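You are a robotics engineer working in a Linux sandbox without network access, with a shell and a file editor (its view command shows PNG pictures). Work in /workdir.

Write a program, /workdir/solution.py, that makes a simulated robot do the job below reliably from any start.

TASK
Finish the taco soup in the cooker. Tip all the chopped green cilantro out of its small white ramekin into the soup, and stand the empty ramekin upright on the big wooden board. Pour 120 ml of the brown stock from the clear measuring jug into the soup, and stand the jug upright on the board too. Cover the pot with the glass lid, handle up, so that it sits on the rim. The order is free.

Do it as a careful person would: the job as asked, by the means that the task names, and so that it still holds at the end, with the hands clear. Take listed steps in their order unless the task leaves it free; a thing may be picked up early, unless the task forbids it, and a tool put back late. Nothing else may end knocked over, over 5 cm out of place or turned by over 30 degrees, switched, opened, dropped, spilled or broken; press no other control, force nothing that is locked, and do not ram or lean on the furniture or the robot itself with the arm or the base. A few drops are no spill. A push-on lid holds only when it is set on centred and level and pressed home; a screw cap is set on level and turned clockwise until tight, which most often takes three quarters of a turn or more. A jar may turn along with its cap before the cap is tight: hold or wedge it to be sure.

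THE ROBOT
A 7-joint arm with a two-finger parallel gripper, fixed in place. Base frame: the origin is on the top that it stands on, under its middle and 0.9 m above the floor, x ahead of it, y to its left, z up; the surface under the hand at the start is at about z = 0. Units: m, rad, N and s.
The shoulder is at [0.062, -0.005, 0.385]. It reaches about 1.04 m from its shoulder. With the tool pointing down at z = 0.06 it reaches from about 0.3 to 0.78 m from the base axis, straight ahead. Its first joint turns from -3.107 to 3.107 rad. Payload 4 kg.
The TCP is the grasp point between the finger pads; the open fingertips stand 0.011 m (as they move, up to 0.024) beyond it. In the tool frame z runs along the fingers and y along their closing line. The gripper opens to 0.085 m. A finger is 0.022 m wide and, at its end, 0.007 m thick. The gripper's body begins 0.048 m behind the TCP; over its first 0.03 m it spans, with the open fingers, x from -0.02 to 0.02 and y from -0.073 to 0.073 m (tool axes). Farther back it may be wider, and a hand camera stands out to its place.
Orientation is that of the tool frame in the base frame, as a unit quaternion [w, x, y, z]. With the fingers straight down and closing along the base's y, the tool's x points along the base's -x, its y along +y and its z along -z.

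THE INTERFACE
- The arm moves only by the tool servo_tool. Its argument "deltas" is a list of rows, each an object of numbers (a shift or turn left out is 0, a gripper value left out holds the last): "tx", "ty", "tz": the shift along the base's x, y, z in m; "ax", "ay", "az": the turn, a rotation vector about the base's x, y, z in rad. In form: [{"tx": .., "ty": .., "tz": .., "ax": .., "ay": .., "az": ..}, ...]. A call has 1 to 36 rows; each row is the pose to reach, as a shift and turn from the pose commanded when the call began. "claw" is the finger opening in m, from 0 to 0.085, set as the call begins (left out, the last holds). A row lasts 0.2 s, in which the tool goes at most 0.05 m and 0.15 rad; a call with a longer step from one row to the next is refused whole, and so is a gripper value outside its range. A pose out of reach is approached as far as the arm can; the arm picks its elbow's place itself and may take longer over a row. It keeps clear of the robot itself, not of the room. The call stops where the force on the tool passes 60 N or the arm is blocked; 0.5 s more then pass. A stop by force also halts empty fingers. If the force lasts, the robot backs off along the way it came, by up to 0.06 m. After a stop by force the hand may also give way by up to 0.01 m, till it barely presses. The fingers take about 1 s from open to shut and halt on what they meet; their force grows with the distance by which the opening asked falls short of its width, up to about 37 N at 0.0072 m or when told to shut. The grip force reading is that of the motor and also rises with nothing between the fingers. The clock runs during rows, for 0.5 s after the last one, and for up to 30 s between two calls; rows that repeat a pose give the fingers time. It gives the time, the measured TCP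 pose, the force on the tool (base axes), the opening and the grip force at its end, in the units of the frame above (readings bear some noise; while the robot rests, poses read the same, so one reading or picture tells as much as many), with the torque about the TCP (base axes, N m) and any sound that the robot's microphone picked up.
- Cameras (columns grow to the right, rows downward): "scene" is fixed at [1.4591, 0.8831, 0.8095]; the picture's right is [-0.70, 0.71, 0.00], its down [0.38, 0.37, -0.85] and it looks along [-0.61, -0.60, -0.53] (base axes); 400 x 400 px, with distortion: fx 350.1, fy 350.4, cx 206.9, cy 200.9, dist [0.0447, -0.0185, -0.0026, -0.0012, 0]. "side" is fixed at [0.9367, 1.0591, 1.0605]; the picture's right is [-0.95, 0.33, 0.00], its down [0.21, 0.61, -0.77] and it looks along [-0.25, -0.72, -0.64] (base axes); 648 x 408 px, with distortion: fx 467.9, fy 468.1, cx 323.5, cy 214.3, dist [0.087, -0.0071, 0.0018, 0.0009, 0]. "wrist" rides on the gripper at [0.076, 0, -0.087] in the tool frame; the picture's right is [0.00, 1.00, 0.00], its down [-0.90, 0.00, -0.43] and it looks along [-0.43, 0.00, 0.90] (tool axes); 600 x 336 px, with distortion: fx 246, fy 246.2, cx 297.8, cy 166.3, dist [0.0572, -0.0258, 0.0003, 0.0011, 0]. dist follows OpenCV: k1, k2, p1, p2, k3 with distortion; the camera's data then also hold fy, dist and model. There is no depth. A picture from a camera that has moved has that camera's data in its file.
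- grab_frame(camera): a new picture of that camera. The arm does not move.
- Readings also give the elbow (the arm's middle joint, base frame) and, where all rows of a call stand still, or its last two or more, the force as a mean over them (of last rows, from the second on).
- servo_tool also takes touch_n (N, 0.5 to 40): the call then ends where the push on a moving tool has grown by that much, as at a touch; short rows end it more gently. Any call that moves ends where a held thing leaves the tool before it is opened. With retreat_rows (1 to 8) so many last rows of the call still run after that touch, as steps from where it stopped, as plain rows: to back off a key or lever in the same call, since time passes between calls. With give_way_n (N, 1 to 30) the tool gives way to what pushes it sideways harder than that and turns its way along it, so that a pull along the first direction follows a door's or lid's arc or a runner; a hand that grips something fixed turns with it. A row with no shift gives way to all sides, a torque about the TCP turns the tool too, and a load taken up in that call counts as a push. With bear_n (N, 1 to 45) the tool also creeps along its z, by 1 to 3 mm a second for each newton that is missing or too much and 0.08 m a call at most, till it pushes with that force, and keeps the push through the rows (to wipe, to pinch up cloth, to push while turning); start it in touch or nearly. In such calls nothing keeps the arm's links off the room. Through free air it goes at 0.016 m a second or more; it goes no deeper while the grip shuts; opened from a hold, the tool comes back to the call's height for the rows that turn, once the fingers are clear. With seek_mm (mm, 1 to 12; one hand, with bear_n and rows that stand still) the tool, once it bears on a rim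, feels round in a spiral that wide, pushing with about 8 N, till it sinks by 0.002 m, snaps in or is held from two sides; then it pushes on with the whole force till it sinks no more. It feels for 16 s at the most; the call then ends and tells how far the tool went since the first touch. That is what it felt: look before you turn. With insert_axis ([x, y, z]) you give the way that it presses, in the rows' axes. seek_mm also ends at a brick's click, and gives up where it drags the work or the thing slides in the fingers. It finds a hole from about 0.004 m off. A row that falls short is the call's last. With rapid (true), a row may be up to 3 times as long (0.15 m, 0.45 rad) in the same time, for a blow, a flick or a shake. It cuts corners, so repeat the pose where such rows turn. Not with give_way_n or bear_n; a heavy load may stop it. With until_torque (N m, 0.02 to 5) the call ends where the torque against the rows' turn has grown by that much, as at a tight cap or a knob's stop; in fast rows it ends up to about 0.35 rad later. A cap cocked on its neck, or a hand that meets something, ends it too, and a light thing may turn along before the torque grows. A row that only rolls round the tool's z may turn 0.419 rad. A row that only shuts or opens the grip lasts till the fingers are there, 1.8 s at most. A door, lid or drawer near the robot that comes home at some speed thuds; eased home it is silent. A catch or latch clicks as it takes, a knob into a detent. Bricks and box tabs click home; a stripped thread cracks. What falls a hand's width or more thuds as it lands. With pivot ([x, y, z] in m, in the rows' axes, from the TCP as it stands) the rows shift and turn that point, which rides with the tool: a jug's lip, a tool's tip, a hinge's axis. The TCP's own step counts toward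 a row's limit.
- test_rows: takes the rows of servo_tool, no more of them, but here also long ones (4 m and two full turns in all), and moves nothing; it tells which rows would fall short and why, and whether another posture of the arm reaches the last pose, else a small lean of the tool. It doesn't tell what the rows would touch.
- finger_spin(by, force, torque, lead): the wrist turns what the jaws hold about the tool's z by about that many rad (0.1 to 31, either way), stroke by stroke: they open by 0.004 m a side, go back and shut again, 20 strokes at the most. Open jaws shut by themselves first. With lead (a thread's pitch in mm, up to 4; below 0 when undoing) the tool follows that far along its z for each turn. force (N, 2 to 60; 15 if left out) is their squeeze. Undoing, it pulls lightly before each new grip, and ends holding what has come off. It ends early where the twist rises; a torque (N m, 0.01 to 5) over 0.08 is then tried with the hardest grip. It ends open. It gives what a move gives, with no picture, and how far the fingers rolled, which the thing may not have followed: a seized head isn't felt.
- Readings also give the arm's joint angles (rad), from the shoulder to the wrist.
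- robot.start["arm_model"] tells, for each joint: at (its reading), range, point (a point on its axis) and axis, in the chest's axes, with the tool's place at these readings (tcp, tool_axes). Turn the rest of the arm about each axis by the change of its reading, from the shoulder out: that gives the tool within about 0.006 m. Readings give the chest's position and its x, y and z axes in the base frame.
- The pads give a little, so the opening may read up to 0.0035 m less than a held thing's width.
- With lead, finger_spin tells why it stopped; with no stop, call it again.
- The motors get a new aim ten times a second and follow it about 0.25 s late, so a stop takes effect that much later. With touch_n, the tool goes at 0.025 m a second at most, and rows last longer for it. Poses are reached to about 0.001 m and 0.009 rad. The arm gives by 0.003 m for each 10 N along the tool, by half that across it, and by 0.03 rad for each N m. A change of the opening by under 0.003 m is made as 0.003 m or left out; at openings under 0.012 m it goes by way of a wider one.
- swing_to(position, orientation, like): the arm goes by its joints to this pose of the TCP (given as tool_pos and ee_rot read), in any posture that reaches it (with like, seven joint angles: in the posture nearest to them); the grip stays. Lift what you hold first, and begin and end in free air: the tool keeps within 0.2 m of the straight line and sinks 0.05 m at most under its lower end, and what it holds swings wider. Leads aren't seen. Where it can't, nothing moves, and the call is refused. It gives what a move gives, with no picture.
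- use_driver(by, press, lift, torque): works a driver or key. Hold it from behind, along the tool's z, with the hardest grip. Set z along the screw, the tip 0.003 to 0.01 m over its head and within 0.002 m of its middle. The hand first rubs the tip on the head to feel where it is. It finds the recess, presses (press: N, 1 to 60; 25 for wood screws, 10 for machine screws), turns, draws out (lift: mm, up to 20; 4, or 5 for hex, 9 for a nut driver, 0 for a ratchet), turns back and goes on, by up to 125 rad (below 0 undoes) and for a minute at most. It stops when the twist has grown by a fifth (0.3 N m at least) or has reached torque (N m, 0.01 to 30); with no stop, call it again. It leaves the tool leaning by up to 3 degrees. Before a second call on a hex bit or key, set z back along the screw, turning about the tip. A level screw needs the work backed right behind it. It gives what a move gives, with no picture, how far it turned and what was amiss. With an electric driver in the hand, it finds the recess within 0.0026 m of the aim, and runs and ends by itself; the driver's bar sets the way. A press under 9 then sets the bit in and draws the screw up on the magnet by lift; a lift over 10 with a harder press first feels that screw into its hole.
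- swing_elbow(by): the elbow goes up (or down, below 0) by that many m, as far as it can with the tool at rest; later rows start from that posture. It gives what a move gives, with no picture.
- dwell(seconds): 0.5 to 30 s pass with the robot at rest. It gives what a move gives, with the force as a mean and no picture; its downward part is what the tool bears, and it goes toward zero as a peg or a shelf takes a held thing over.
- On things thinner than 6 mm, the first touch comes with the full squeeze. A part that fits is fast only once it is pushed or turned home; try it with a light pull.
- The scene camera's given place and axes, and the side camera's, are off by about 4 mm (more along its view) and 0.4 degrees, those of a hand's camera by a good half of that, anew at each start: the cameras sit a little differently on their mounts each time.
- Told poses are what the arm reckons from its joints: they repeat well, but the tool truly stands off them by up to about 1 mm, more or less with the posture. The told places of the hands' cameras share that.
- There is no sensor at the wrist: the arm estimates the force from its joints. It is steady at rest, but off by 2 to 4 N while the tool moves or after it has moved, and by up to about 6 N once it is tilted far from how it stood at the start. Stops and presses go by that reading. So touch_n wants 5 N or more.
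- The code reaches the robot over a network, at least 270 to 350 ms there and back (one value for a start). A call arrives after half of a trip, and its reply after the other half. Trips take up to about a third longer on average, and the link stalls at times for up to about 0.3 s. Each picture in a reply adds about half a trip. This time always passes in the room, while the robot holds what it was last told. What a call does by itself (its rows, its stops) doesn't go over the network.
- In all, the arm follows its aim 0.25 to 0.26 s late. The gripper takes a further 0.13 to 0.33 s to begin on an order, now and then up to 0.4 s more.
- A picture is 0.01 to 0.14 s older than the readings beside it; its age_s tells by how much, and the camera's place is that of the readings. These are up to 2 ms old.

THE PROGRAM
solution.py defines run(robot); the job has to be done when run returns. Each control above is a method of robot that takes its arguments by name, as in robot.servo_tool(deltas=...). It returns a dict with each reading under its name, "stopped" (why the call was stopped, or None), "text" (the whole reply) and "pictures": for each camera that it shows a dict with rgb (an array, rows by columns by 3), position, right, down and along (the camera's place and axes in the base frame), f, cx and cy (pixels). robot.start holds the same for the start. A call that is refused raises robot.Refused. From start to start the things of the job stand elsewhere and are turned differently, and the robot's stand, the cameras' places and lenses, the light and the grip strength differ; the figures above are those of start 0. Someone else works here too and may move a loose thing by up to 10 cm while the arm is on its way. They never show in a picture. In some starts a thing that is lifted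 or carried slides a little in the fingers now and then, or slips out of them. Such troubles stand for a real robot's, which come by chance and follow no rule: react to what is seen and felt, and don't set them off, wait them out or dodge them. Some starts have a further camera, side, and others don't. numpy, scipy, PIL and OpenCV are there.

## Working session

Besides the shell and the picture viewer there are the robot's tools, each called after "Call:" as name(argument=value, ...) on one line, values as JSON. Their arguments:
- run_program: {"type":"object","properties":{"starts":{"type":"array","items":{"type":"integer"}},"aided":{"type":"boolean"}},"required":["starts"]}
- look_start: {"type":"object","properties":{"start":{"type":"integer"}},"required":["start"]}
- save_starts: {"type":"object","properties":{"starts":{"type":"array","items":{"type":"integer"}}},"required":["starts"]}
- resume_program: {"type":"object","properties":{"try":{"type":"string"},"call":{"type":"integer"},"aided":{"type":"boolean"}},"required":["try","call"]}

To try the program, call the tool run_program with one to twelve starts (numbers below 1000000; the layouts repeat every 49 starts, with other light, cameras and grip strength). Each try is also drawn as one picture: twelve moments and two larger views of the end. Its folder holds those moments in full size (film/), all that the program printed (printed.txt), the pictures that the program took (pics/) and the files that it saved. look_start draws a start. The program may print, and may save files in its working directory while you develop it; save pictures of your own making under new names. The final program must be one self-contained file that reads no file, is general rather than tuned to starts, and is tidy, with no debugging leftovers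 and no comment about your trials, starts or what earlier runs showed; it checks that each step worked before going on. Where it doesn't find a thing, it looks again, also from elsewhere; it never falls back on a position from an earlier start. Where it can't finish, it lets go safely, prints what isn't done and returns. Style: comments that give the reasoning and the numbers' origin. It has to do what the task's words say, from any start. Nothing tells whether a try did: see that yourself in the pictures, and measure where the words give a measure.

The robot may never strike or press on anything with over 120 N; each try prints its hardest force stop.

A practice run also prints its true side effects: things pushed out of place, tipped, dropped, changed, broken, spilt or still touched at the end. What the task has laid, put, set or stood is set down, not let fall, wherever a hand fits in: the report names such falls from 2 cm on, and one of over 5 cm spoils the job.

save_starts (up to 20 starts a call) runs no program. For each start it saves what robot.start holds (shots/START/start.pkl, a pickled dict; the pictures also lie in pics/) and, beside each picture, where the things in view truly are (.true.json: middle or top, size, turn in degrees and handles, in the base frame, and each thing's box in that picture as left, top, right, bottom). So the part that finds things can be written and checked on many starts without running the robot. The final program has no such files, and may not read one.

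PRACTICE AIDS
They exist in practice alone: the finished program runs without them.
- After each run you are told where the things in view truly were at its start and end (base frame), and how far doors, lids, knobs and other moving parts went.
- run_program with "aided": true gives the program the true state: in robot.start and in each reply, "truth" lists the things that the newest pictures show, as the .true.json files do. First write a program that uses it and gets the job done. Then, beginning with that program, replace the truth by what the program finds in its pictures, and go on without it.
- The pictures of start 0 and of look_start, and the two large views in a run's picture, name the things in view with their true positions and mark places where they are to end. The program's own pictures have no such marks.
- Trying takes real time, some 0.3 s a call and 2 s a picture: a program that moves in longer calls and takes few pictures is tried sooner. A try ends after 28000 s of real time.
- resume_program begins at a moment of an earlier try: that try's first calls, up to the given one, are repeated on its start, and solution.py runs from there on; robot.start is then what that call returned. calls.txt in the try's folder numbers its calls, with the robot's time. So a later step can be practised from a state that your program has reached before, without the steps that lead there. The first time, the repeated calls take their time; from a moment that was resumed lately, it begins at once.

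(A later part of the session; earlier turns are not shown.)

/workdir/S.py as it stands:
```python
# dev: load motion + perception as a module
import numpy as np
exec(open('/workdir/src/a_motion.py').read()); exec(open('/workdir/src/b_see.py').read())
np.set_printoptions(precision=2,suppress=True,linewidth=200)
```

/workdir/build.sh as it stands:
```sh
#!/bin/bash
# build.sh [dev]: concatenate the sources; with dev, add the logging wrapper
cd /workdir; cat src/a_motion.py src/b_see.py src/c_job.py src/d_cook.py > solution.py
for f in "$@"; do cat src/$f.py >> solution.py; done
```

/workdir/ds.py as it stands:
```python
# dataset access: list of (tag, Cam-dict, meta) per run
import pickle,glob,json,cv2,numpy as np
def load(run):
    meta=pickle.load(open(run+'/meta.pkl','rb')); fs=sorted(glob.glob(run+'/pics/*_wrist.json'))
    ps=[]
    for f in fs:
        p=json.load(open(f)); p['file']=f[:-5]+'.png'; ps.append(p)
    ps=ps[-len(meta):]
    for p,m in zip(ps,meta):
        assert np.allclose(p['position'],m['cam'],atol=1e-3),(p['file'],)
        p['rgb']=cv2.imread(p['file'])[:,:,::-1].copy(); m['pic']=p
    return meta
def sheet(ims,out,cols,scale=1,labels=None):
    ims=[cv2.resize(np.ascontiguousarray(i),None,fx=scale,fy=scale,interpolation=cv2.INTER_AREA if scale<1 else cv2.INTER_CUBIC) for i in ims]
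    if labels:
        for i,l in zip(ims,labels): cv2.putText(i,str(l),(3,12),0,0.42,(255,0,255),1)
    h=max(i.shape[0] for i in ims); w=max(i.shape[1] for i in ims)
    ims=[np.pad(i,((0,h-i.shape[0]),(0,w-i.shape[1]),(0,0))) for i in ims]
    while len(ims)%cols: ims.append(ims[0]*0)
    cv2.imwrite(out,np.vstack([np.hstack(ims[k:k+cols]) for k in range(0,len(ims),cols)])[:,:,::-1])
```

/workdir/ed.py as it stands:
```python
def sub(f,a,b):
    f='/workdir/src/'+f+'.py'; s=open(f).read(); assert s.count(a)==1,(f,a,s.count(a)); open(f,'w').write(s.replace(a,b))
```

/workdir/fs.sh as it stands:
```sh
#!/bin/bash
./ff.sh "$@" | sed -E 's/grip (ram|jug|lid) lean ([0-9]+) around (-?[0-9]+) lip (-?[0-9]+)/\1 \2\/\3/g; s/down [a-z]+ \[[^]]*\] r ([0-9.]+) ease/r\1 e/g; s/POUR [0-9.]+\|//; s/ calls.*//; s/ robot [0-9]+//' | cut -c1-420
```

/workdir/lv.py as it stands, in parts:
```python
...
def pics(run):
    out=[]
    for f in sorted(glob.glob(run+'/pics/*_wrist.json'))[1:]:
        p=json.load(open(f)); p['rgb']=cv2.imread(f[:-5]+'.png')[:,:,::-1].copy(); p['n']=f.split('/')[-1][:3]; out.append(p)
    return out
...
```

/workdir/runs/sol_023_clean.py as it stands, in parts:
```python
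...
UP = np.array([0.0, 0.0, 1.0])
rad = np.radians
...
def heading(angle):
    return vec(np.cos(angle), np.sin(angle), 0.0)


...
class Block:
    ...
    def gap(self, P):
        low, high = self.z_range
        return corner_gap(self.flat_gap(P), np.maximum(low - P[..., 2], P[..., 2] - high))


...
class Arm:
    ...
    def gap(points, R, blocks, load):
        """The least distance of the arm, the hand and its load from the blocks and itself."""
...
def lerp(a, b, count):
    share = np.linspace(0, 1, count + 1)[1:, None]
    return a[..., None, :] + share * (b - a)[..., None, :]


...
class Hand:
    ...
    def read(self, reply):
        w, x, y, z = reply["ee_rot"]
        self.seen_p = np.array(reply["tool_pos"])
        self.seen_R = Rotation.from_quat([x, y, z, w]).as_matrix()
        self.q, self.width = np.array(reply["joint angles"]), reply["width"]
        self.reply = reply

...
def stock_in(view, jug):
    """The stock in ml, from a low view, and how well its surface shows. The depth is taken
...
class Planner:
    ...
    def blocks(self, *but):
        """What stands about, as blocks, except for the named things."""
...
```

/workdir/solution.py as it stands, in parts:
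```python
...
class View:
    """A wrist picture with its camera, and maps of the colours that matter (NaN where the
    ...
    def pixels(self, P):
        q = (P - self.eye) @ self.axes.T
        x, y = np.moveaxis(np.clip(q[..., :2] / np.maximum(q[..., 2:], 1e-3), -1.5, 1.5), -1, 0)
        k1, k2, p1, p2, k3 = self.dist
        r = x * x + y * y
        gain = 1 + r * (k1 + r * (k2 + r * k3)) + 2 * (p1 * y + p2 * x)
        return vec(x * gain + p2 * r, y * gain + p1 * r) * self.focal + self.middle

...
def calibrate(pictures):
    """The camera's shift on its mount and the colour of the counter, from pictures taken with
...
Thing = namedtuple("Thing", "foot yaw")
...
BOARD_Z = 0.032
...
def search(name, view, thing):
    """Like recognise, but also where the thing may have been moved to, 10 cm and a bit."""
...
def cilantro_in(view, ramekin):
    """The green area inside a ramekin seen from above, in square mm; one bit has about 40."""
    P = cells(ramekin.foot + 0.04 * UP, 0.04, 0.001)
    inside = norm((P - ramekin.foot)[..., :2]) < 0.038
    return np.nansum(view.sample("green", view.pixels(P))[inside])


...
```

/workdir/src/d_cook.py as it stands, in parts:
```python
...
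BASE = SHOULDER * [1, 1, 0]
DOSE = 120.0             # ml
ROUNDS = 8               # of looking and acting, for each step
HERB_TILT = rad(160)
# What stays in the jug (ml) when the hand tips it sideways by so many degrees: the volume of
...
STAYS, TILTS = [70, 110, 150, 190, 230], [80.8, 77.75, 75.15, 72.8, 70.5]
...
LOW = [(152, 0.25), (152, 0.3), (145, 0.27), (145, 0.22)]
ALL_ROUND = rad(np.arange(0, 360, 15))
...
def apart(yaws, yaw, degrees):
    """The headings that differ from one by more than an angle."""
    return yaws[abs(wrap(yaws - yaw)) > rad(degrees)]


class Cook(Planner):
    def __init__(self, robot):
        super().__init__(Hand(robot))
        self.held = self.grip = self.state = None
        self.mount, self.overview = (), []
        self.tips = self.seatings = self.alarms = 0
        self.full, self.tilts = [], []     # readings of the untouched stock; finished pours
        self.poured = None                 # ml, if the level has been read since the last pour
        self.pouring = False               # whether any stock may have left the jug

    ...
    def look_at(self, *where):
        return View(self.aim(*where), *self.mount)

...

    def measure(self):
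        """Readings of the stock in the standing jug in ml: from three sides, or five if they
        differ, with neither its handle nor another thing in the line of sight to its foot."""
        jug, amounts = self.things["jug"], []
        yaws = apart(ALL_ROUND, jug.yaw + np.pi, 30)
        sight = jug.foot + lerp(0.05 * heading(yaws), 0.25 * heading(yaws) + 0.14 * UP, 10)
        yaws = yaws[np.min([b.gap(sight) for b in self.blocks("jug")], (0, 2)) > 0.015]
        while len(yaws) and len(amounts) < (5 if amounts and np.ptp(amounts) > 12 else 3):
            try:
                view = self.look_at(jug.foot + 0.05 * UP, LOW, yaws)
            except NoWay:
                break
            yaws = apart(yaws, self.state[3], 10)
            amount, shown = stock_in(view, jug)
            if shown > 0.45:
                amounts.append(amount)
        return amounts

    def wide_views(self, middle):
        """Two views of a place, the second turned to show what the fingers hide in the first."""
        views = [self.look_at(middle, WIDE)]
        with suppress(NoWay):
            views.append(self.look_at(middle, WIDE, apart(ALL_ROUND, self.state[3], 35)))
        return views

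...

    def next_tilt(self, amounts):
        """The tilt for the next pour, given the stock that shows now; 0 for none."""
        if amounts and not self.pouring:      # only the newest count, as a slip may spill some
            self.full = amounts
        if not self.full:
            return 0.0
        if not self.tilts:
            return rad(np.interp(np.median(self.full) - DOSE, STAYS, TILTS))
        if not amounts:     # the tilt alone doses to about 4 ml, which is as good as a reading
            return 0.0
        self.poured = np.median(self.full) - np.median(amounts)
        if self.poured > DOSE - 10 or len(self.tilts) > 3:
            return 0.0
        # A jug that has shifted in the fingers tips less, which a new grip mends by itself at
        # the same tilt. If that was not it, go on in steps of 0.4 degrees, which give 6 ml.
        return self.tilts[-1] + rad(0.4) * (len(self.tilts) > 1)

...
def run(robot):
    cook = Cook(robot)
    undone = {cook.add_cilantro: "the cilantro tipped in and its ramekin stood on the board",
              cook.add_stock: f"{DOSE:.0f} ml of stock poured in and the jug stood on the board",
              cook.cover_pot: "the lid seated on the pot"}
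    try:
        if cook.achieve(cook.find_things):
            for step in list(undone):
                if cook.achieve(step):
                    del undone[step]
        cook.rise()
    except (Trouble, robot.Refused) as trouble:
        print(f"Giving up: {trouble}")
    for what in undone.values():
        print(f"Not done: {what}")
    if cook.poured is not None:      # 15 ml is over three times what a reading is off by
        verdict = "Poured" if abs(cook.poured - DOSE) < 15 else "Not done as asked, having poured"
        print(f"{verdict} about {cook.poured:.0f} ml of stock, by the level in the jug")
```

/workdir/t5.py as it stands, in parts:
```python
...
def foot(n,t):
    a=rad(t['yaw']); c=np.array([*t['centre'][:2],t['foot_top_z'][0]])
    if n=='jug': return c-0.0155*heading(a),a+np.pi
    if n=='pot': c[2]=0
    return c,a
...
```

View /workdir/v/h.png

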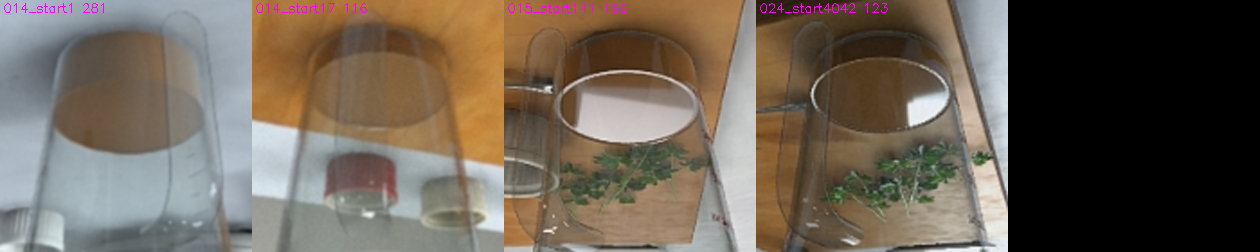

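```bash
cd /workdir && python3 - <<'E'
from ed import sub
s=open('src/d_cook.py').read()
old=s[s.index('    def measure(self):'):s.index('    def wide_views')]
sub('d_cook',old,'''    def measure(self):
        """The stock in the standing jug in ml, or 0 if it doesn't show: the median from three
        sides, or five if they differ, with no other thing in the line of sight to its foot.
        Its clear handle veils it a little, so the views through that come last."""
        jug, amounts, out = self.things["jug"], [], heading(ALL_ROUND)
        sight = jug.foot + lerp(0.05 * out, 0.25 * out + 0.14 * UP, 10)
        clear = ALL_ROUND[np.min([b.gap(sight) for b in self.blocks("jug")], (0, 2)) > 0.015]
        unveiled = apart(clear, jug.yaw + np.pi, 30)
        for yaws in (unveiled, np.setdiff1d(clear, unveiled)):
            while len(yaws) and len(amounts) < (5 if amounts and np.ptp(amounts) > 12 else 3):
                try:
                    view = self.look_at(jug.foot + 0.05 * UP, LOW, yaws)
                except NoWay:
                    break
                yaws = apart(yaws, self.state[3], 10)
                amount, shown = stock_in(view, jug)
                if shown > 0.45:
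                    amounts.append(amount)
        return np.median(amounts) if amounts else 0.0

''')
s=open('src/d_cook.py').read()
old=s[s.index('    def next_tilt(self, amounts):'):s.index('        if self.poured > DOSE - 10')]
sub('d_cook',old,'''    def next_tilt(self, stock):
        """The tilt for the next pour, given the stock that shows now; 0 for none."""
        if stock and not self.pouring:
            if self.full - stock > DOUBT:
                print(f"Not as asked: about {self.full - stock:.0f} ml of stock have been spilt")
            self.full = stock
        if not self.full:
            return 0.0
        if not self.tilts:
            return rad(np.interp(self.full - DOSE, STAYS, TILTS))
        if not stock:       # the tilt alone doses to about 4 ml, which is as good as a reading
            return 0.0
        self.poured = self.full - stock
''')
sub('d_cook','''        self.full, self.tilts = [], []     # readings of the untouched stock; finished pours
''','''        self.full, self.tilts = 0.0, []    # ml in the jug before any pour; the finished pours
''')
sub('d_cook','''DOSE = 120.0             # ml
''','''DOSE = 120.0             # ml
DOUBT = 15.0             # ml: three times what a reading of the level is off by
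''')
sub('d_cook','''    if cook.poured is not None:      # 15 ml is over three times what a reading is off by
        verdict = "Poured" if abs(cook.poured - DOSE) < 15 else "Not done as asked, having poured"
''','''    if cook.poured is not None:
        verdict = "Poured" if abs(cook.poured - DOSE) < DOUBT else "Not as asked: poured"
''')
E
./build.sh dev && cat ff.sh && ./fs.sh 1 2 3 17 20 24
```

```text
#!/bin/bash
# ff.sh starts... : offline planner test on two cores
cd /workdir; a=(); b=(); i=0
for s in "$@"; do if (( i++ % 2 )); then b+=($s); else a+=($s); fi; done
OMP_NUM_THREADS=1 python3 fake.py ${a[@]} > /tmp/f1.txt 2>&1 & OMP_NUM_THREADS=1 python3 fake.py ${b[@]} > /tmp/f2.txt 2>&1; wait
cat /tmp/f1.txt /tmp/f2.txt | tr '\n' '|' | sed "s/|==/\n==/g; s/no clear way within the arm's reach/NOWAY/g; s/ramekin/ram/g; s/  */ /g" | sort -k2 -n
== 1|Poured about 120 ml of stock, by the level in the jug|ram 45/-156|r0.56 e 1.00|jug 22/178|r0.53 e 0.87|DRAW lid|lid 32/23|lid 20/22|r0.78 e 1.00| cpu 11.1 worst 0.31
== 2|Poured about 120 ml of stock, by the level in the jug|ram 45/126|r0.92 e 1.00|DRAW jug|jug 30/133|jug 13/179|r0.85 e 1.00|lid 10/53|r0.57 e 0.90| cpu 13.1 worst 0.32
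== 3|Poured about 120 ml of stock, by the level in the jug|ram 45/-156|r0.59 e 0.93|jug 30/178|r0.52 e 1.00|DRAW lid|lid 44/-8|lid 20/7|r0.78 e 0.97| cpu 12.1 worst 0.26
== 17|Poured about 120 ml of stock, by the level in the jug|ram 45/-156|r0.61 e 0.72|jug 22/178|r0.54 e 1.00|DRAW lid|lid 54/-173|lid 20/-158|r0.78 e 1.00| cpu 10.4 worst 0.12
== 20|Poured about 120 ml of stock, by the level in the jug|ram 45/126|r0.93 e 1.00|jug 22/178|r0.80 e 0.89|lid 1/-112|r0.57 e 0.92| cpu 11.3 worst 0.32
== 24|Poured about 120 ml of stock, by the level in the jug|ram 45/126|r0.92 e 0.72|DRAW jug|jug 42/-139|jug 13/179|r0.80 e 1.00|lid 10/-83|r0.57 e 0.71| cpu 10.0 worst 0.32
```

```bash
cd /workdir && ./fs.sh $(seq 0 48) | grep -v "^== [0-9]*|Poured about 120" | cut -c1-300; echo checked; ./build.sh && python3 -m py_compile solution.py && awk 'length>100' solution.py | wc -l; grep -c Spy solution.py
```

```text
checked
0
0
```

Call:
run_program(starts=[5074,5075,5077,5078,5080,5081,5082,5083,5084,5086,5087,5089], aided=false)

```text
start 5074: the program ran to its end; ended at 573 s after 214 calls; force stops 0; side effects: none; picture: runs/025_start5074/film.png
truly, at the start (base frame, m): cilantro ramekin middle [0.782, 0.241, 0.023], turned 117.0 degrees; cooker pot middle [0.65, 0.5, 0.14], turned 0.0 degrees; wooden board middle [0.173, 0.393, 0.016], turned 3.0 degrees; measuring jug middle [0.522, -0.043, 0.073], turned -164.0 degrees; glass lid middle [0.933, -0.01, 0.04], turned 5.0 degrees; cooker pot rim top [0.65, 0.5, 0.193], turned 0.0 degrees; fluted teaspoon middle [0.389, 0.346, 0.038], turned 69.0 degrees; cilantro leaf middle [0.266, 0.24, 0.038], turned -19.0 degrees; cilantro leaf middle [0.264, 0.216, 0.036], turned 4.0 degrees; cilantro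 leaf middle [0.251, 0.271, 0.039], turned 45.0 degrees; cilantro leaf middle [0.258, 0.248, 0.034], turned -13.0 degrees; cilantro leaf middle [0.238, 0.238, 0.038], turned 69.0 degrees; cilantro leaf middle [0.232, 0.229, 0.042], turned -72.0 degrees; cilantro leaf middle [0.24, 0.277, 0.033], turned 50.0 degrees; cooker dial middle [0.617, 0.319, 0.082], turned to 180.0 degrees (shut 0.0, open 180.0); cilantro leaf middle [0.207, 0.282, 0.044], turned 38.0 degrees
truly, at the end (base frame, m): cilantro ramekin middle [0.308, 0.511, 0.055], turned 117.0 degrees; cooker pot middle [0.65, 0.5, 0.14], turned 0.0 degrees; wooden board middle [0.173, 0.393, 0.016], turned 3.0 degrees; measuring jug middle [0.147, 0.521, 0.105], turned -136.0 degrees; glass lid middle [0.651, 0.501, 0.233], turned 1.0 degrees; cooker pot rim top [0.65, 0.5, 0.193], turned 0.0 degrees; multi-cooker middle [0.652, 0.498, 0.097], turned 0.0 degrees; cooker dial middle [0.617, 0.319, 0.082], turned to 180.0 degrees (shut 0.0, open 180.0)
truly, parts that move: cooker dial turns from 0 (shut) to 180 (open) degrees: 180 at the start, 180 to 180 on the way, 180 at the end; thermometer needle turns from -115 (shut) to 115 (open) degrees: -0.8 at the start, -12.5 to -0.8 on the way, -12.5 at the end; cilantro stem turns from -100 (shut) to 100 (open) degrees: -0.3 at the start, -0.3 to -0.3 on the way, -0.3 at the end; cilantro stem tip turns from -100 (shut) to 100 (open) degrees: -0.3 at the start, -0.9 to -0 on the way, -0.5 at the end; cilantro stem tip turns from -100 (shut) to 100 (open) degrees: -0.5 at the start, -0.5 to -0.5 on the way, -0.5 at the end; cilantro stem turns from -100 (shut) to 100 (open) degrees: -0.6 at the start, -0.6 to -0.6 on the way, -0.6 at the end; cilantro stem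 turns from -100 (shut) to 100 (open) degrees: 0.2 at the start, 0.2 to 0.2 on the way, 0.2 at the end; cilantro stem tip turns from -100 (shut) to 100 (open) degrees: -0 at the start, -0 to -0 on the way, -0 at the end
Poured about 117 ml of stock, by the level in the jug

start 5075: the program ran to its end; ended at 483 s after 184 calls; force stops 0; side effects: none; picture: runs/025_start5075/film.png
truly, at the start (base frame, m): cilantro ramekin middle [0.457, 0.238, 0.023], turned -159.0 degrees; cooker pot middle [0.55, 0.5, 0.14], turned 0.0 degrees; wooden board middle [0.073, 0.393, 0.016], turned 3.0 degrees; measuring jug middle [0.34, 0.038, 0.073], turned -20.0 degrees; glass lid middle [0.896, -0.003, 0.04], turned 88.0 degrees; cooker pot rim top [0.55, 0.5, 0.193], turned 0.0 degrees
truly, at the end (base frame, m): cilantro ramekin middle [0.125, 0.542, 0.055], turned -134.0 degrees; cooker pot middle [0.55, 0.5, 0.14], turned 0.0 degrees; wooden board middle [0.073, 0.393, 0.016], turned 3.0 degrees; measuring jug middle [-0.036, 0.529, 0.105], turned -34.0 degrees; glass lid middle [0.55, 0.499, 0.233], turned 180.0 degrees; cooker pot rim top [0.55, 0.5, 0.193], turned 0.0 degrees; multi-cooker middle [0.552, 0.498, 0.097], turned 0.0 degrees; cooker dial middle [0.517, 0.319, 0.082], turned to 180.0 degrees (shut 0.0, open 180.0)
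truly, parts that move: cooker dial turns from 0 (shut) to 180 (open) degrees: 180 at the start, 180 to 180 on the way, 180 at the end; thermometer needle turns from -115 (shut) to 115 (open) degrees: -0.7 at the start, -1.7 to -0.7 on the way, -1.7 at the end; cilantro stem tip turns from -100 (shut) to 100 (open) degrees: -0.3 at the start, -0.9 to -0.3 on the way, -0.5 at the end; cilantro stem turns from -100 (shut) to 100 (open) degrees: -0.3 at the start, -2 to -0.3 on the way, -0.6 at the end; cilantro stem turns from -100 (shut) to 100 (open) degrees: -0.6 at the start, -0.6 to -0.6 on the way, -0.6 at the end; cilantro stem turns from -100 (shut) to 100 (open) degrees: 0.2 at the start, 0.2 to 0.2 on the way, 0.2 at the end; cilantro stem tip turns from -100 (shut) to 100 (open) degrees: -0.5 at the start, -0.5 to -0.5 on the way, -0.5 at the end; cilantro stem tip turns from -100 (shut) to 100 (open) degrees: -0 at the start, -0 to -0 on the way, -0 at the end
Poured about 124 ml of stock, by the level in the jug

start 5077: the program ran to its end; ended at 432 s after 153 calls; force stops 0; side effects: none; picture: runs/025_start5077/film.png
truly, at the start (base frame, m): cilantro ramekin middle [0.508, 0.125, 0.023], turned 1.0 degrees; cooker pot middle [0.55, -0.15, 0.14], turned 180.0 degrees; wooden board middle [1.027, -0.044, 0.016], turned -177.0 degrees; measuring jug middle [0.818, 0.354, 0.073], turned -58.0 degrees; glass lid middle [0.151, 0.358, 0.04], turned -172.0 degrees; cooker pot rim top [0.55, -0.15, 0.193], turned 180.0 degrees
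truly, at the end (base frame, m): cilantro ramekin middle [0.897, 0.005, 0.055], turned 29.0 degrees; cooker pot middle [0.55, -0.15, 0.14], turned 180.0 degrees; wooden board middle [1.027, -0.044, 0.016], turned -177.0 degrees; measuring jug middle [0.877, -0.159, 0.105], turned -118.0 degrees; glass lid middle [0.55, -0.151, 0.233], turned 180.0 degrees; cooker pot rim top [0.55, -0.15, 0.193], turned 180.0 degrees; multi-cooker middle [0.548, -0.148, 0.097], turned 180.0 degrees; cooker dial middle [0.583, 0.031, 0.082], turned to 180.0 degrees (shut 0.0, open 180.0)
truly, parts that move: cilantro stem tip turns from -100 (shut) to 100 (open) degrees: -0.9 at the start, -0.9 to -0.3 on the way, -0.3 at the end; cilantro stem turns from -100 (shut) to 100 (open) degrees: -2 at the start, -2 to -2 on the way, -2 at the end; cooker dial turns from 0 (shut) to 180 (open) degrees: 180 at the start, 180 to 180 on the way, 180 at the end; thermometer needle turns from -115 (shut) to 115 (open) degrees: -0.9 at the start, -1.9 to -0.9 on the way, -1.9 at the end; cilantro stem tip turns from -100 (shut) to 100 (open) degrees: -0.3 at the start, -0.3 to -0.3 on the way, -0.3 at the end; cilantro stem tip turns from -100 (shut) to 100 (open) degrees: 0.2 at the start, 0.2 to 0.2 on the way, 0.2 at the end; top right island unit drawer slides from 0 (shut) to 475 (open) mm: 0 at the start, 0 to 0 on the way, 0 at the end; dial turns from 0 (shut) to 355 (open) degrees: 0 at the start, 0 to 0 on the way, 0 at the end
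Poured about 130 ml of stock, by the level in the jug

start 5078: the program ran to its end; ended at 494 s after 177 calls; force stops 0; side effects: none; picture: runs/025_start5078/film.png
truly, at the start (base frame, m): cilantro ramekin middle [0.554, -0.272, 0.023], turned 4.0 degrees; cooker pot middle [0.778, -0.07, 0.14], turned -45.0 degrees; wooden board middle [0.365, 0.191, 0.016], turned -42.0 degrees; measuring jug middle [0.183, -0.21, 0.073], turned 100.0 degrees; glass lid middle [0.651, -0.622, 0.04], turned -45.0 degrees; cooker pot rim top [0.778, -0.07, 0.193], turned -45.0 degrees
truly, at the end (base frame, m): cilantro ramekin middle [0.542, 0.226, 0.055], turned 34.0 degrees; cooker pot middle [0.778, -0.07, 0.14], turned -45.0 degrees; wooden board middle [0.365, 0.191, 0.016], turned -42.0 degrees; measuring jug middle [0.462, 0.298, 0.105], turned -10.0 degrees; glass lid middle [0.78, -0.071, 0.233], turned -45.0 degrees; cooker pot rim top [0.778, -0.07, 0.193], turned -45.0 degrees; multi-cooker middle [0.777, -0.073, 0.097], turned -45.0 degrees
truly, parts that move: cilantro stem turns from -100 (shut) to 100 (open) degrees: -2 at the start, -2 to -0.3 on the way, -1.5 at the end; cooker dial turns from 0 (shut) to 180 (open) degrees: 180 at the start, 180 to 180 on the way, 180 at the end; thermometer needle turns from -115 (shut) to 115 (open) degrees: -1.1 at the start, -2.2 to -1.1 on the way, -2.2 at the end; cilantro stem turns from -100 (shut) to 100 (open) degrees: -0.6 at the start, -0.6 to -0.6 on the way, -0.6 at the end; cilantro stem turns from -100 (shut) to 100 (open) degrees: -1.5 at the start, -1.5 to -1.5 on the way, -1.5 at the end; cilantro stem tip turns from -100 (shut) to 100 (open) degrees: -0.2 at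 the start, -0.5 to -0 on the way, -0.5 at the end; cilantro stem tip turns from -100 (shut) to 100 (open) degrees: -0 at the start, -0 to -0 on the way, -0 at the end; cilantro stem tip turns from -100 (shut) to 100 (open) degrees: -0.5 at the start, -0.5 to -0.5 on the way, -0.5 at the end
Poured about 116 ml of stock, by the level in the jug

start 5080: the program ran to its end; ended at 579 s after 209 calls; force stops 0; side effects: none; picture: runs/025_start5080/film.png
truly, at the start (base frame, m): cilantro ramekin middle [0.357, 0.101, 0.023], turned 24.0 degrees; cooker pot middle [0.55, -0.15, 0.14], turned -180.0 degrees; wooden board middle [1.027, -0.043, 0.016], turned -177.0 degrees; measuring jug middle [0.923, 0.319, 0.073], turned -144.0 degrees; glass lid middle [0.165, 0.321, 0.04], turned 174.0 degrees; cooker pot rim top [0.55, -0.15, 0.193], turned -180.0 degrees; pepper scrap middle [0.363, 0.182, 0.002], turned -100.0 degrees
truly, at the end (base frame, m): cilantro ramekin middle [0.901, 0.003, 0.055], turned 93.0 degrees; cooker pot middle [0.55, -0.15, 0.14], turned -180.0 degrees; wooden board middle [1.027, -0.043, 0.016], turned -177.0 degrees; measuring jug middle [0.885, -0.154, 0.105], turned -107.0 degrees; glass lid middle [0.549, -0.15, 0.233], turned 180.0 degrees; cooker pot rim top [0.55, -0.15, 0.193], turned -180.0 degrees; multi-cooker middle [0.549, -0.148, 0.097], turned -180.0 degrees; cooker dial middle [0.583, 0.031, 0.082], turned to 180.0 degrees (shut 0.0, open 180.0)
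truly, parts that move: cilantro stem turns from -100 (shut) to 100 (open) degrees: -2 at the start, -2 to -2 on the way, -2 at the end; cooker dial turns from 0 (shut) to 180 (open) degrees: 180 at the start, 180 to 180 on the way, 180 at the end; thermometer needle turns from -115 (shut) to 115 (open) degrees: -0.9 at the start, -5.9 to -0.9 on the way, -5.9 at the end; cilantro stem tip turns from -100 (shut) to 100 (open) degrees: -0.3 at the start, -0.9 to -0.3 on the way, -0.3 at the end; cilantro stem tip turns from -100 (shut) to 100 (open) degrees: -0.9 at the start, -0.9 to -0.9 on the way, -0.9 at the end; cilantro stem tip turns from -100 (shut) to 100 (open) degrees: -0.3 at the start, -0.3 to -0.3 on the way, -0.3 at the end; top right island unit drawer slides from 0 (shut) to 475 (open) mm: 0 at the start, 0 to 0 on the way, 0 at the end; dial turns from 0 (shut) to 355 (open) degrees: 0 at the start, 0 to 0 on the way, 0 at the end
Poured about 128 ml of stock, by the level in the jug

start 5081: the program ran to its end; ended at 499 s after 184 calls; force stops 0; side effects: none; picture: runs/025_start5081/film.png
truly, at the start (base frame, m): cilantro ramekin middle [0.406, -0.165, 0.023], turned -36.0 degrees; cooker pot middle [0.636, 0.071, 0.14], turned -45.0 degrees; wooden board middle [0.224, 0.333, 0.016], turned -42.0 degrees; measuring jug middle [0.209, -0.273, 0.073], turned -157.0 degrees; glass lid middle [0.603, -0.602, 0.04], turned -21.0 degrees; cooker pot rim top [0.636, 0.071, 0.193], turned -45.0 degrees
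truly, at the end (base frame, m): cilantro ramekin middle [0.347, 0.416, 0.055], turned -8.0 degrees; cooker pot middle [0.636, 0.071, 0.14], turned -45.0 degrees; wooden board middle [0.224, 0.333, 0.016], turned -42.0 degrees; measuring jug middle [0.206, 0.512, 0.105], turned -131.0 degrees; glass lid middle [0.637, 0.07, 0.233], turned -44.0 degrees; cooker pot rim top [0.636, 0.071, 0.193], turned -45.0 degrees; multi-cooker middle [0.636, 0.068, 0.097], turned -45.0 degrees; cooker dial middle [0.485, -0.034, 0.082], turned to 180.0 degrees (shut 0.0, open 180.0)
truly, parts that move: cooker dial turns from 0 (shut) to 180 (open) degrees: 180 at the start, 180 to 180 on the way, 180 at the end; thermometer needle turns from -115 (shut) to 115 (open) degrees: -0.8 at the start, -1.9 to -0.8 on the way, -1.9 at the end; dial turns from 0 (shut) to 355 (open) degrees: 0 at the start, 0 to 0 on the way, 0 at the end; cilantro stem tip turns from -100 (shut) to 100 (open) degrees: -0.5 at the start, -0.5 to -0.5 on the way, -0.5 at the end; cilantro stem tip turns from -100 (shut) to 100 (open) degrees: -0 at the start, -0 to -0 on the way, -0 at the end; cilantro stem tip turns from -100 (shut) to 100 (open) degrees: -0.3 at the start, -0.5 to -0.3 on the way, -0.5 at the end; cilantro stem turns from -100 (shut) to 100 (open) degrees: -0.6 at the start, -0.6 to -0.6 on the way, -0.6 at the end; cilantro stem turns from -100 (shut) to 100 (open) degrees: 0.2 at the start, 0.2 to 0.2 on the way, 0.2 at the end
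Poured about 117 ml of stock, by the level in the jug

start 5082: the program ran to its end; ended at 432 s after 150 calls; force stops 0; side effects: none; picture: runs/025_start5082/film.png
truly, at the start (base frame, m): cilantro ramekin middle [0.474, 0.096, 0.023], turned 33.0 degrees; cooker pot middle [0.55, -0.15, 0.14], turned 180.0 degrees; wooden board middle [1.027, -0.044, 0.016], turned -177.0 degrees; measuring jug middle [0.756, 0.382, 0.073], turned -147.0 degrees; glass lid middle [0.134, 0.322, 0.04], turned 176.0 degrees; cooker pot rim top [0.55, -0.15, 0.193], turned 180.0 degrees
truly, at the end (base frame, m): cilantro ramekin middle [0.902, 0.001, 0.055], turned 67.0 degrees; cooker pot middle [0.55, -0.15, 0.14], turned 180.0 degrees; wooden board middle [1.027, -0.044, 0.016], turned -177.0 degrees; measuring jug middle [0.92, -0.149, 0.105], turned 140.0 degrees; glass lid middle [0.55, -0.151, 0.233], turned 0.0 degrees; cooker pot rim top [0.55, -0.15, 0.193], turned 180.0 degrees; multi-cooker middle [0.548, -0.148, 0.097], turned 180.0 degrees; cooker dial middle [0.583, 0.031, 0.082], turned to 180.0 degrees (shut 0.0, open 180.0)
truly, parts that move: cooker dial turns from 0 (shut) to 180 (open) degrees: 180 at the start, 180 to 180 on the way, 180 at the end; cilantro stem tip turns from -100 (shut) to 100 (open) degrees: -0.9 at the start, -0.9 to -0.9 on the way, -0.9 at the end; cilantro stem tip turns from -100 (shut) to 100 (open) degrees: -0.3 at the start, -0.3 to -0.3 on the way, -0.3 at the end; cilantro stem turns from -100 (shut) to 100 (open) degrees: -2 at the start, -2 to -2 on the way, -2 at the end; thermometer needle turns from -115 (shut) to 115 (open) degrees: -0.9 at the start, -2 to -0.9 on the way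, -2 at the end; cilantro stem tip turns from -100 (shut) to 100 (open) degrees: -0.3 at the start, -0.9 to -0.3 on the way, -0.9 at the end; top right island unit drawer slides from 0 (shut) to 475 (open) mm: 0 at the start, 0 to 0 on the way, 0 at the end; second right island unit drawer slides from 0 (shut) to 475 (open) mm: 0 at the start, 0 to 0 on the way, 0 at the end
Poured about 120 ml of stock, by the level in the jug

start 5083: the program ran to its end; ended at 503 s after 184 calls; force stops 0; side effects: none; picture: runs/025_start5083/film.png
truly, at the start (base frame, m): cilantro ramekin middle [0.558, 0.236, 0.023], turned -53.0 degrees; cooker pot middle [0.55, 0.5, 0.14], turned 0.0 degrees; wooden board middle [0.073, 0.393, 0.016], turned 3.0 degrees; measuring jug middle [0.401, 0.03, 0.073], turned 72.0 degrees; glass lid middle [0.871, 0.007, 0.04], turned -176.0 degrees; cooker pot rim top [0.55, 0.5, 0.193], turned 0.0 degrees
truly, at the end (base frame, m): cilantro ramekin middle [0.125, 0.545, 0.055], turned -4.0 degrees; cooker pot middle [0.55, 0.5, 0.14], turned 0.0 degrees; wooden board middle [0.073, 0.393, 0.016], turned 3.0 degrees; measuring jug middle [-0.033, 0.545, 0.105], turned 66.0 degrees; glass lid middle [0.55, 0.502, 0.233], turned -180.0 degrees; cooker pot rim top [0.55, 0.5, 0.193], turned 0.0 degrees; multi-cooker middle [0.551, 0.498, 0.097], turned 0.0 degrees; cooker dial middle [0.517, 0.319, 0.082], turned to 180.0 degrees (shut 0.0, open 180.0)
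truly, parts that move: cooker dial turns from 0 (shut) to 180 (open) degrees: 180 at the start, 180 to 180 on the way, 180 at the end; thermometer needle turns from -115 (shut) to 115 (open) degrees: -0.8 at the start, -1.8 to -0.8 on the way, -1.8 at the end; cilantro stem turns from -100 (shut) to 100 (open) degrees: -0.3 at the start, -2 to 0.2 on the way, 0.2 at the end; cilantro stem tip turns from -100 (shut) to 100 (open) degrees: -0.3 at the start, -0.9 to -0.3 on the way, -0.5 at the end; cilantro stem turns from -100 (shut) to 100 (open) degrees: -0.6 at the start, -0.6 to -0.6 on the way, -0.6 at the end; cilantro stem turns from -100 (shut) to 100 (open) degrees: 0.2 at the start, 0.2 to 0.2 on the way, 0.2 at the end; cilantro stem tip turns from -100 (shut) to 100 (open) degrees: -0.5 at the start, -0.5 to -0.5 on the way, -0.5 at the end; cilantro stem tip turns from -100 (shut) to 100 (open) degrees: -0 at the start, -0 to -0 on the way, -0 at the end
Poured about 125 ml of stock, by the level in the jug

start 5084: the program ran to its end; ended at 545 s after 191 calls; force stops 0; side effects: none; picture: runs/025_start5084/film.png
truly, at the start (base frame, m): cilantro ramekin middle [0.528, 0.191, 0.023], turned -30.0 degrees; cooker pot middle [0.55, -0.15, 0.14], turned 180.0 degrees; wooden board middle [1.027, -0.044, 0.016], turned -177.0 degrees; measuring jug middle [0.727, 0.4, 0.073], turned -84.0 degrees; glass lid middle [0.127, 0.35, 0.04], turned -172.0 degrees; cooker pot rim top [0.55, -0.15, 0.193], turned 180.0 degrees
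truly, at the end (base frame, m): cilantro ramekin middle [0.888, -0.019, 0.055], turned 0.0 degrees; cooker pot middle [0.55, -0.15, 0.14], turned 180.0 degrees; wooden board middle [1.027, -0.044, 0.016], turned -177.0 degrees; measuring jug middle [0.79, 0.095, 0.105], turned -86.0 degrees; glass lid middle [0.549, -0.15, 0.233], turned 0.0 degrees; cooker pot rim top [0.55, -0.15, 0.193], turned 180.0 degrees; multi-cooker middle [0.548, -0.148, 0.097], turned 180.0 degrees; cooker dial middle [0.583, 0.031, 0.082], turned to 180.0 degrees (shut 0.0, open 180.0)
truly, parts that move: cooker dial turns from 0 (shut) to 180 (open) degrees: 180 at the start, 180 to 180 on the way, 180 at the end; cilantro stem turns from -100 (shut) to 100 (open) degrees: -2 at the start, -2 to -2 on the way, -2 at the end; cilantro stem tip turns from -100 (shut) to 100 (open) degrees: -0.3 at the start, -0.3 to -0.3 on the way, -0.3 at the end; thermometer needle turns from -115 (shut) to 115 (open) degrees: -1.6 at the start, -1.9 to -1.6 on the way, -1.9 at the end; cilantro stem tip turns from -100 (shut) to 100 (open) degrees: -0.3 at the start, -0.3 to -0.3 on the way, -0.3 at the end; cilantro stem tip turns from -100 (shut) to 100 (open) degrees: 0.2 at the start, 0.2 to 0.2 on the way, 0.2 at the end; top right island unit drawer slides from 0 (shut) to 475 (open) mm: 0 at the start, 0 to 0 on the way, 0 at the end; second right island unit drawer slides from 0 (shut) to 475 (open) mm: 0 at the start, 0 to 0 on the way, 0 at the end
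Poured about 120 ml of stock, by the level in the jug

start 5086: the program ran to its end; ended at 493 s after 180 calls; force stops 0; side effects: none; picture: runs/025_start5086/film.png
truly, at the start (base frame, m): cilantro ramekin middle [0.549, 0.185, 0.023], turned -59.0 degrees; cooker pot middle [0.55, 0.5, 0.14], turned 0.0 degrees; wooden board middle [0.073, 0.393, 0.016], turned 3.0 degrees; measuring jug middle [0.325, 0.002, 0.073], turned -127.0 degrees; glass lid middle [0.916, 0.035, 0.04], turned 1.0 degrees; cooker pot rim top [0.55, 0.5, 0.193], turned 0.0 degrees
truly, at the end (base frame, m): cilantro ramekin middle [0.121, 0.545, 0.055], turned 3.0 degrees; cooker pot middle [0.55, 0.5, 0.14], turned 0.0 degrees; wooden board middle [0.073, 0.393, 0.016], turned 3.0 degrees; measuring jug middle [-0.044, 0.527, 0.105], turned -133.0 degrees; glass lid middle [0.55, 0.5, 0.233], turned 0.0 degrees; cooker pot rim top [0.55, 0.5, 0.193], turned 0.0 degrees; multi-cooker middle [0.552, 0.498, 0.097], turned 0.0 degrees; cooker dial middle [0.517, 0.319, 0.082], turned to 180.0 degrees (shut 0.0, open 180.0)
truly, parts that move: cooker dial turns from 0 (shut) to 180 (open) degrees: 180 at the start, 180 to 180 on the way, 180 at the end; cilantro stem tip turns from -100 (shut) to 100 (open) degrees: -0.9 at the start, -0.9 to -0.3 on the way, -0.5 at the end; thermometer needle turns from -115 (shut) to 115 (open) degrees: -0.8 at the start, -1.8 to -0.8 on the way, -1.8 at the end; cilantro stem turns from -100 (shut) to 100 (open) degrees: -0.3 at the start, -2 to 0.2 on the way, 0.2 at the end; cilantro stem turns from -100 (shut) to 100 (open) degrees: -0.6 at the start, -0.6 to -0.6 on the way, -0.6 at the end; cilantro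 stem turns from -100 (shut) to 100 (open) degrees: 0.2 at the start, 0.2 to 0.2 on the way, 0.2 at the end; top right island unit drawer slides from 0 (shut) to 475 (open) mm: 0 at the start, 0 to 0 on the way, 0 at the end; dial turns from 0 (shut) to 355 (open) degrees: 0 at the start, 0 to 0 on the way, 0 at the end
Poured about 118 ml of stock, by the level in the jug

start 5087: the program ran to its end; ended at 592 s after 211 calls; force stops 0; side effects: none; picture: runs/025_start5087/film.png
truly, at the start (base frame, m): cilantro ramekin middle [0.417, 0.111, 0.023], turned 85.0 degrees; cooker pot middle [0.55, -0.15, 0.14], turned -180.0 degrees; wooden board middle [1.027, -0.043, 0.016], turned -177.0 degrees; measuring jug middle [0.895, 0.312, 0.073], turned -70.0 degrees; glass lid middle [0.101, 0.347, 0.04], turned -150.0 degrees; cooker pot rim top [0.55, -0.15, 0.193], turned -180.0 degrees; multi-cooker plug middle [0.465, -0.475, 0.09], turned 180.0 degrees
truly, at the end (base frame, m): cilantro ramekin middle [0.905, 0.002, 0.055], turned 156.0 degrees; cooker pot middle [0.55, -0.15, 0.14], turned 180.0 degrees; wooden board middle [1.027, -0.043, 0.016], turned -177.0 degrees; measuring jug middle [0.784, 0.096, 0.105], turned -96.0 degrees; glass lid middle [0.55, -0.149, 0.233], turned 0.0 degrees; cooker pot rim top [0.55, -0.15, 0.193], turned 180.0 degrees; multi-cooker middle [0.549, -0.148, 0.097], turned -180.0 degrees; cooker dial middle [0.583, 0.031, 0.082], turned to 180.0 degrees (shut 0.0, open 180.0)
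truly, parts that move: cilantro stem tip turns from -100 (shut) to 100 (open) degrees: -0.9 at the start, -0.9 to -0.9 on the way, -0.9 at the end; cilantro stem turns from -100 (shut) to 100 (open) degrees: -2 at the start, -2 to -2 on the way, -2 at the end; cilantro stem tip turns from -100 (shut) to 100 (open) degrees: -0.3 at the start, -0.3 to -0.3 on the way, -0.3 at the end; cooker dial turns from 0 (shut) to 180 (open) degrees: 180 at the start, 180 to 180 on the way, 180 at the end; thermometer needle turns from -115 (shut) to 115 (open) degrees: -1.2 at the start, -11.9 to -1.2 on the way, -11.9 at the end; cilantro stem tip turns from -100 (shut) to 100 (open) degrees: -0.3 at the start, -0.9 to -0.3 on the way, -0.3 at the end; top right island unit drawer slides from 0 (shut) to 475 (open) mm: 0 at the start, 0 to 0 on the way, 0 at the end; second right island unit drawer slides from 0 (shut) to 475 (open) mm: 0 at the start, 0 to 0 on the way, 0 at the end
Poured about 128 ml of stock, by the level in the jug

start 5089: the program ran to its end; ended at 510 s after 186 calls; force stops 0; side effects: none; picture: runs/025_start5089/film.png
truly, at the start (base frame, m): cilantro ramekin middle [0.515, 0.186, 0.023], turned -33.0 degrees; cooker pot middle [0.5, 0.5, 0.14], turned 0.0 degrees; wooden board middle [0.023, 0.393, 0.016], turned 3.0 degrees; measuring jug middle [0.444, -0.033, 0.073], turned 146.0 degrees; glass lid middle [0.849, 0.014, 0.04], turned 84.0 degrees; cooker pot rim top [0.5, 0.5, 0.193], turned 0.0 degrees
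truly, at the end (base frame, m): cilantro ramekin middle [0.096, 0.541, 0.055], turned -4.0 degrees; cooker pot middle [0.5, 0.5, 0.14], turned 0.0 degrees; wooden board middle [0.023, 0.393, 0.016], turned 3.0 degrees; measuring jug middle [-0.072, 0.511, 0.105], turned -96.0 degrees; glass lid middle [0.501, 0.501, 0.233], turned 180.0 degrees; cooker pot rim top [0.5, 0.5, 0.193], turned 0.0 degrees; multi-cooker middle [0.502, 0.498, 0.097], turned 0.0 degrees; cooker dial middle [0.467, 0.319, 0.082], turned to 180.0 degrees (shut 0.0, open 180.0)
truly, parts that move: cooker dial turns from 0 (shut) to 180 (open) degrees: 180 at the start, 180 to 180 on the way, 180 at the end; cilantro stem tip turns from -100 (shut) to 100 (open) degrees: -0.3 at the start, -0.5 to -0.3 on the way, -0.5 at the end; thermometer needle turns from -115 (shut) to 115 (open) degrees: -1.6 at the start, -1.9 to -1.6 on the way, -1.9 at the end; dial turns from 0 (shut) to 355 (open) degrees: 0 at the start, 0 to 0 on the way, 0 at the end; cilantro stem tip turns from -100 (shut) to 100 (open) degrees: -0.5 at the start, -0.5 to -0.5 on the way, -0.5 at the end; cilantro stem tip turns from -100 (shut) to 100 (open) degrees: -0 at the start, -0 to -0 on the way, -0 at the end; cilantro stem turns from -100 (shut) to 100 (open) degrees: 0.2 at the start, -0.6 to 0.2 on the way, -0.6 at the end; cilantro stem turns from -100 (shut) to 100 (open) degrees: 0.2 at the start, 0.2 to 0.2 on the way, 0.2 at the end
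Poured about 126 ml of stock, by the level in the jug
```

```bash
cd /workdir && cp solution.py runs/sol_025_clean.py && cat > rk.py <<'E'
# crops of the ramekin on the board, from a clean run's own pictures
import sys,glob,json,cv2,numpy as np
from S import *
from ds import sheet
from lv import pics
ims=[];labs=[]
for run in sys.argv[2:]:
    P=pics(run); mount=calibrate(P[:5]); last=None; n=0
    for p in P[5:]:
        e,a=np.array(p['position']),np.array(p['along']); t=e+0.28*a
        if abs(t[2]-0.072)<0.003 and a[2]<-0.8:
            v=View(p,*mount); th,sh=search('ramekin',v,Thing(np.r_[t[:2],BOARD_Z],0))
            if sh>0.8: last=(p,v,th); n+=1
    p,v,th=last; u,w=v.pixels(th.foot+0.02*UP).astype(int)
    ims.append(p['rgb'][w-50:w+50,u-50:u+50]); labs.append('%s x%d left %.0f'%(run[-4:],n,cilantro_in(v,th)))
sheet(ims,sys.argv[1],6,2.1,labs); print(labs)
E
python3 rk.py v/rk25.png runs/025_start*; python3 lv.py runs/025_start*; python3 - <<'E'
import glob,cv2
from ds import sheet
R=sorted(glob.glob('runs/025_start*'))
ims=[cv2.imread(sorted(glob.glob(r+'/film/*'))[-1])[:,:,::-1] for r in R]
sheet(ims,'v/end25.png',4,0.85,[r[-4:] for r in R])
E
```

```text
['5074 x2 left 109', '5075 x1 left 27', '5077 x1 left 34', '5078 x1 left 53', '5080 x1 left 21', '5081 x1 left 24', '5082 x1 left 64', '5083 x1 left 0', '5084 x2 left 189', '5086 x1 left 6', '5087 x1 left 57', '5089 x1 left 73']
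start5074 C 271(0.59) 269(0.59) 272(0.68) | B 155(0.65) 152(0.67) 151(0.68)
start5075 C 271(0.72) 268(0.70) 272(0.68) | B 146(0.61) 138(0.61) 143(0.63)
start5077 C 262(0.68) 264(0.70) 261(0.74) | B 131(0.66) 140(0.66) 133(0.65)
start5078 C 272(0.74) 272(0.74) 270(0.61) | B 156(0.60) 154(0.64) 155(0.59)
start5080 C 225(0.76) 210(0.76) 216(0.80) 223(0.74) 223(0.73) | C 218(0.76) 223(0.78) 212(0.76) | B 89(0.62) 93(0.59) 86(0.63)
start5081 C 219(0.63) 223(0.67) 215(0.64) | B 98(0.64) 104(0.59) 102(0.52)
start5082 C 276(0.64) 276(0.65) 277(0.77) | B 157(0.63) 156(0.64)
start5083 C 289(0.73) 289(0.73) 285(0.70) | B 165(0.64) 165(0.63) 168(0.65)
start5084 C 295(0.61) 293(0.64) 293(0.80) | B 168(0.58) 168(0.57) 173(0.71)
start5086 C 233(0.68) 232(0.74) 229(0.75) | B 109(0.62) 112(0.63)
start5087 C 210(0.72) 209(0.73) 211(0.73) | C 213(0.72) 207(0.74) 200(0.76) 198(0.79) 199(0.75) | B 73(0.56) 78(0.58) 84(0.63)
start5089 C 257(0.61) 256(0.70) 255(0.72) | B 126(0.60) 131(0.59) 133(0.61)
```

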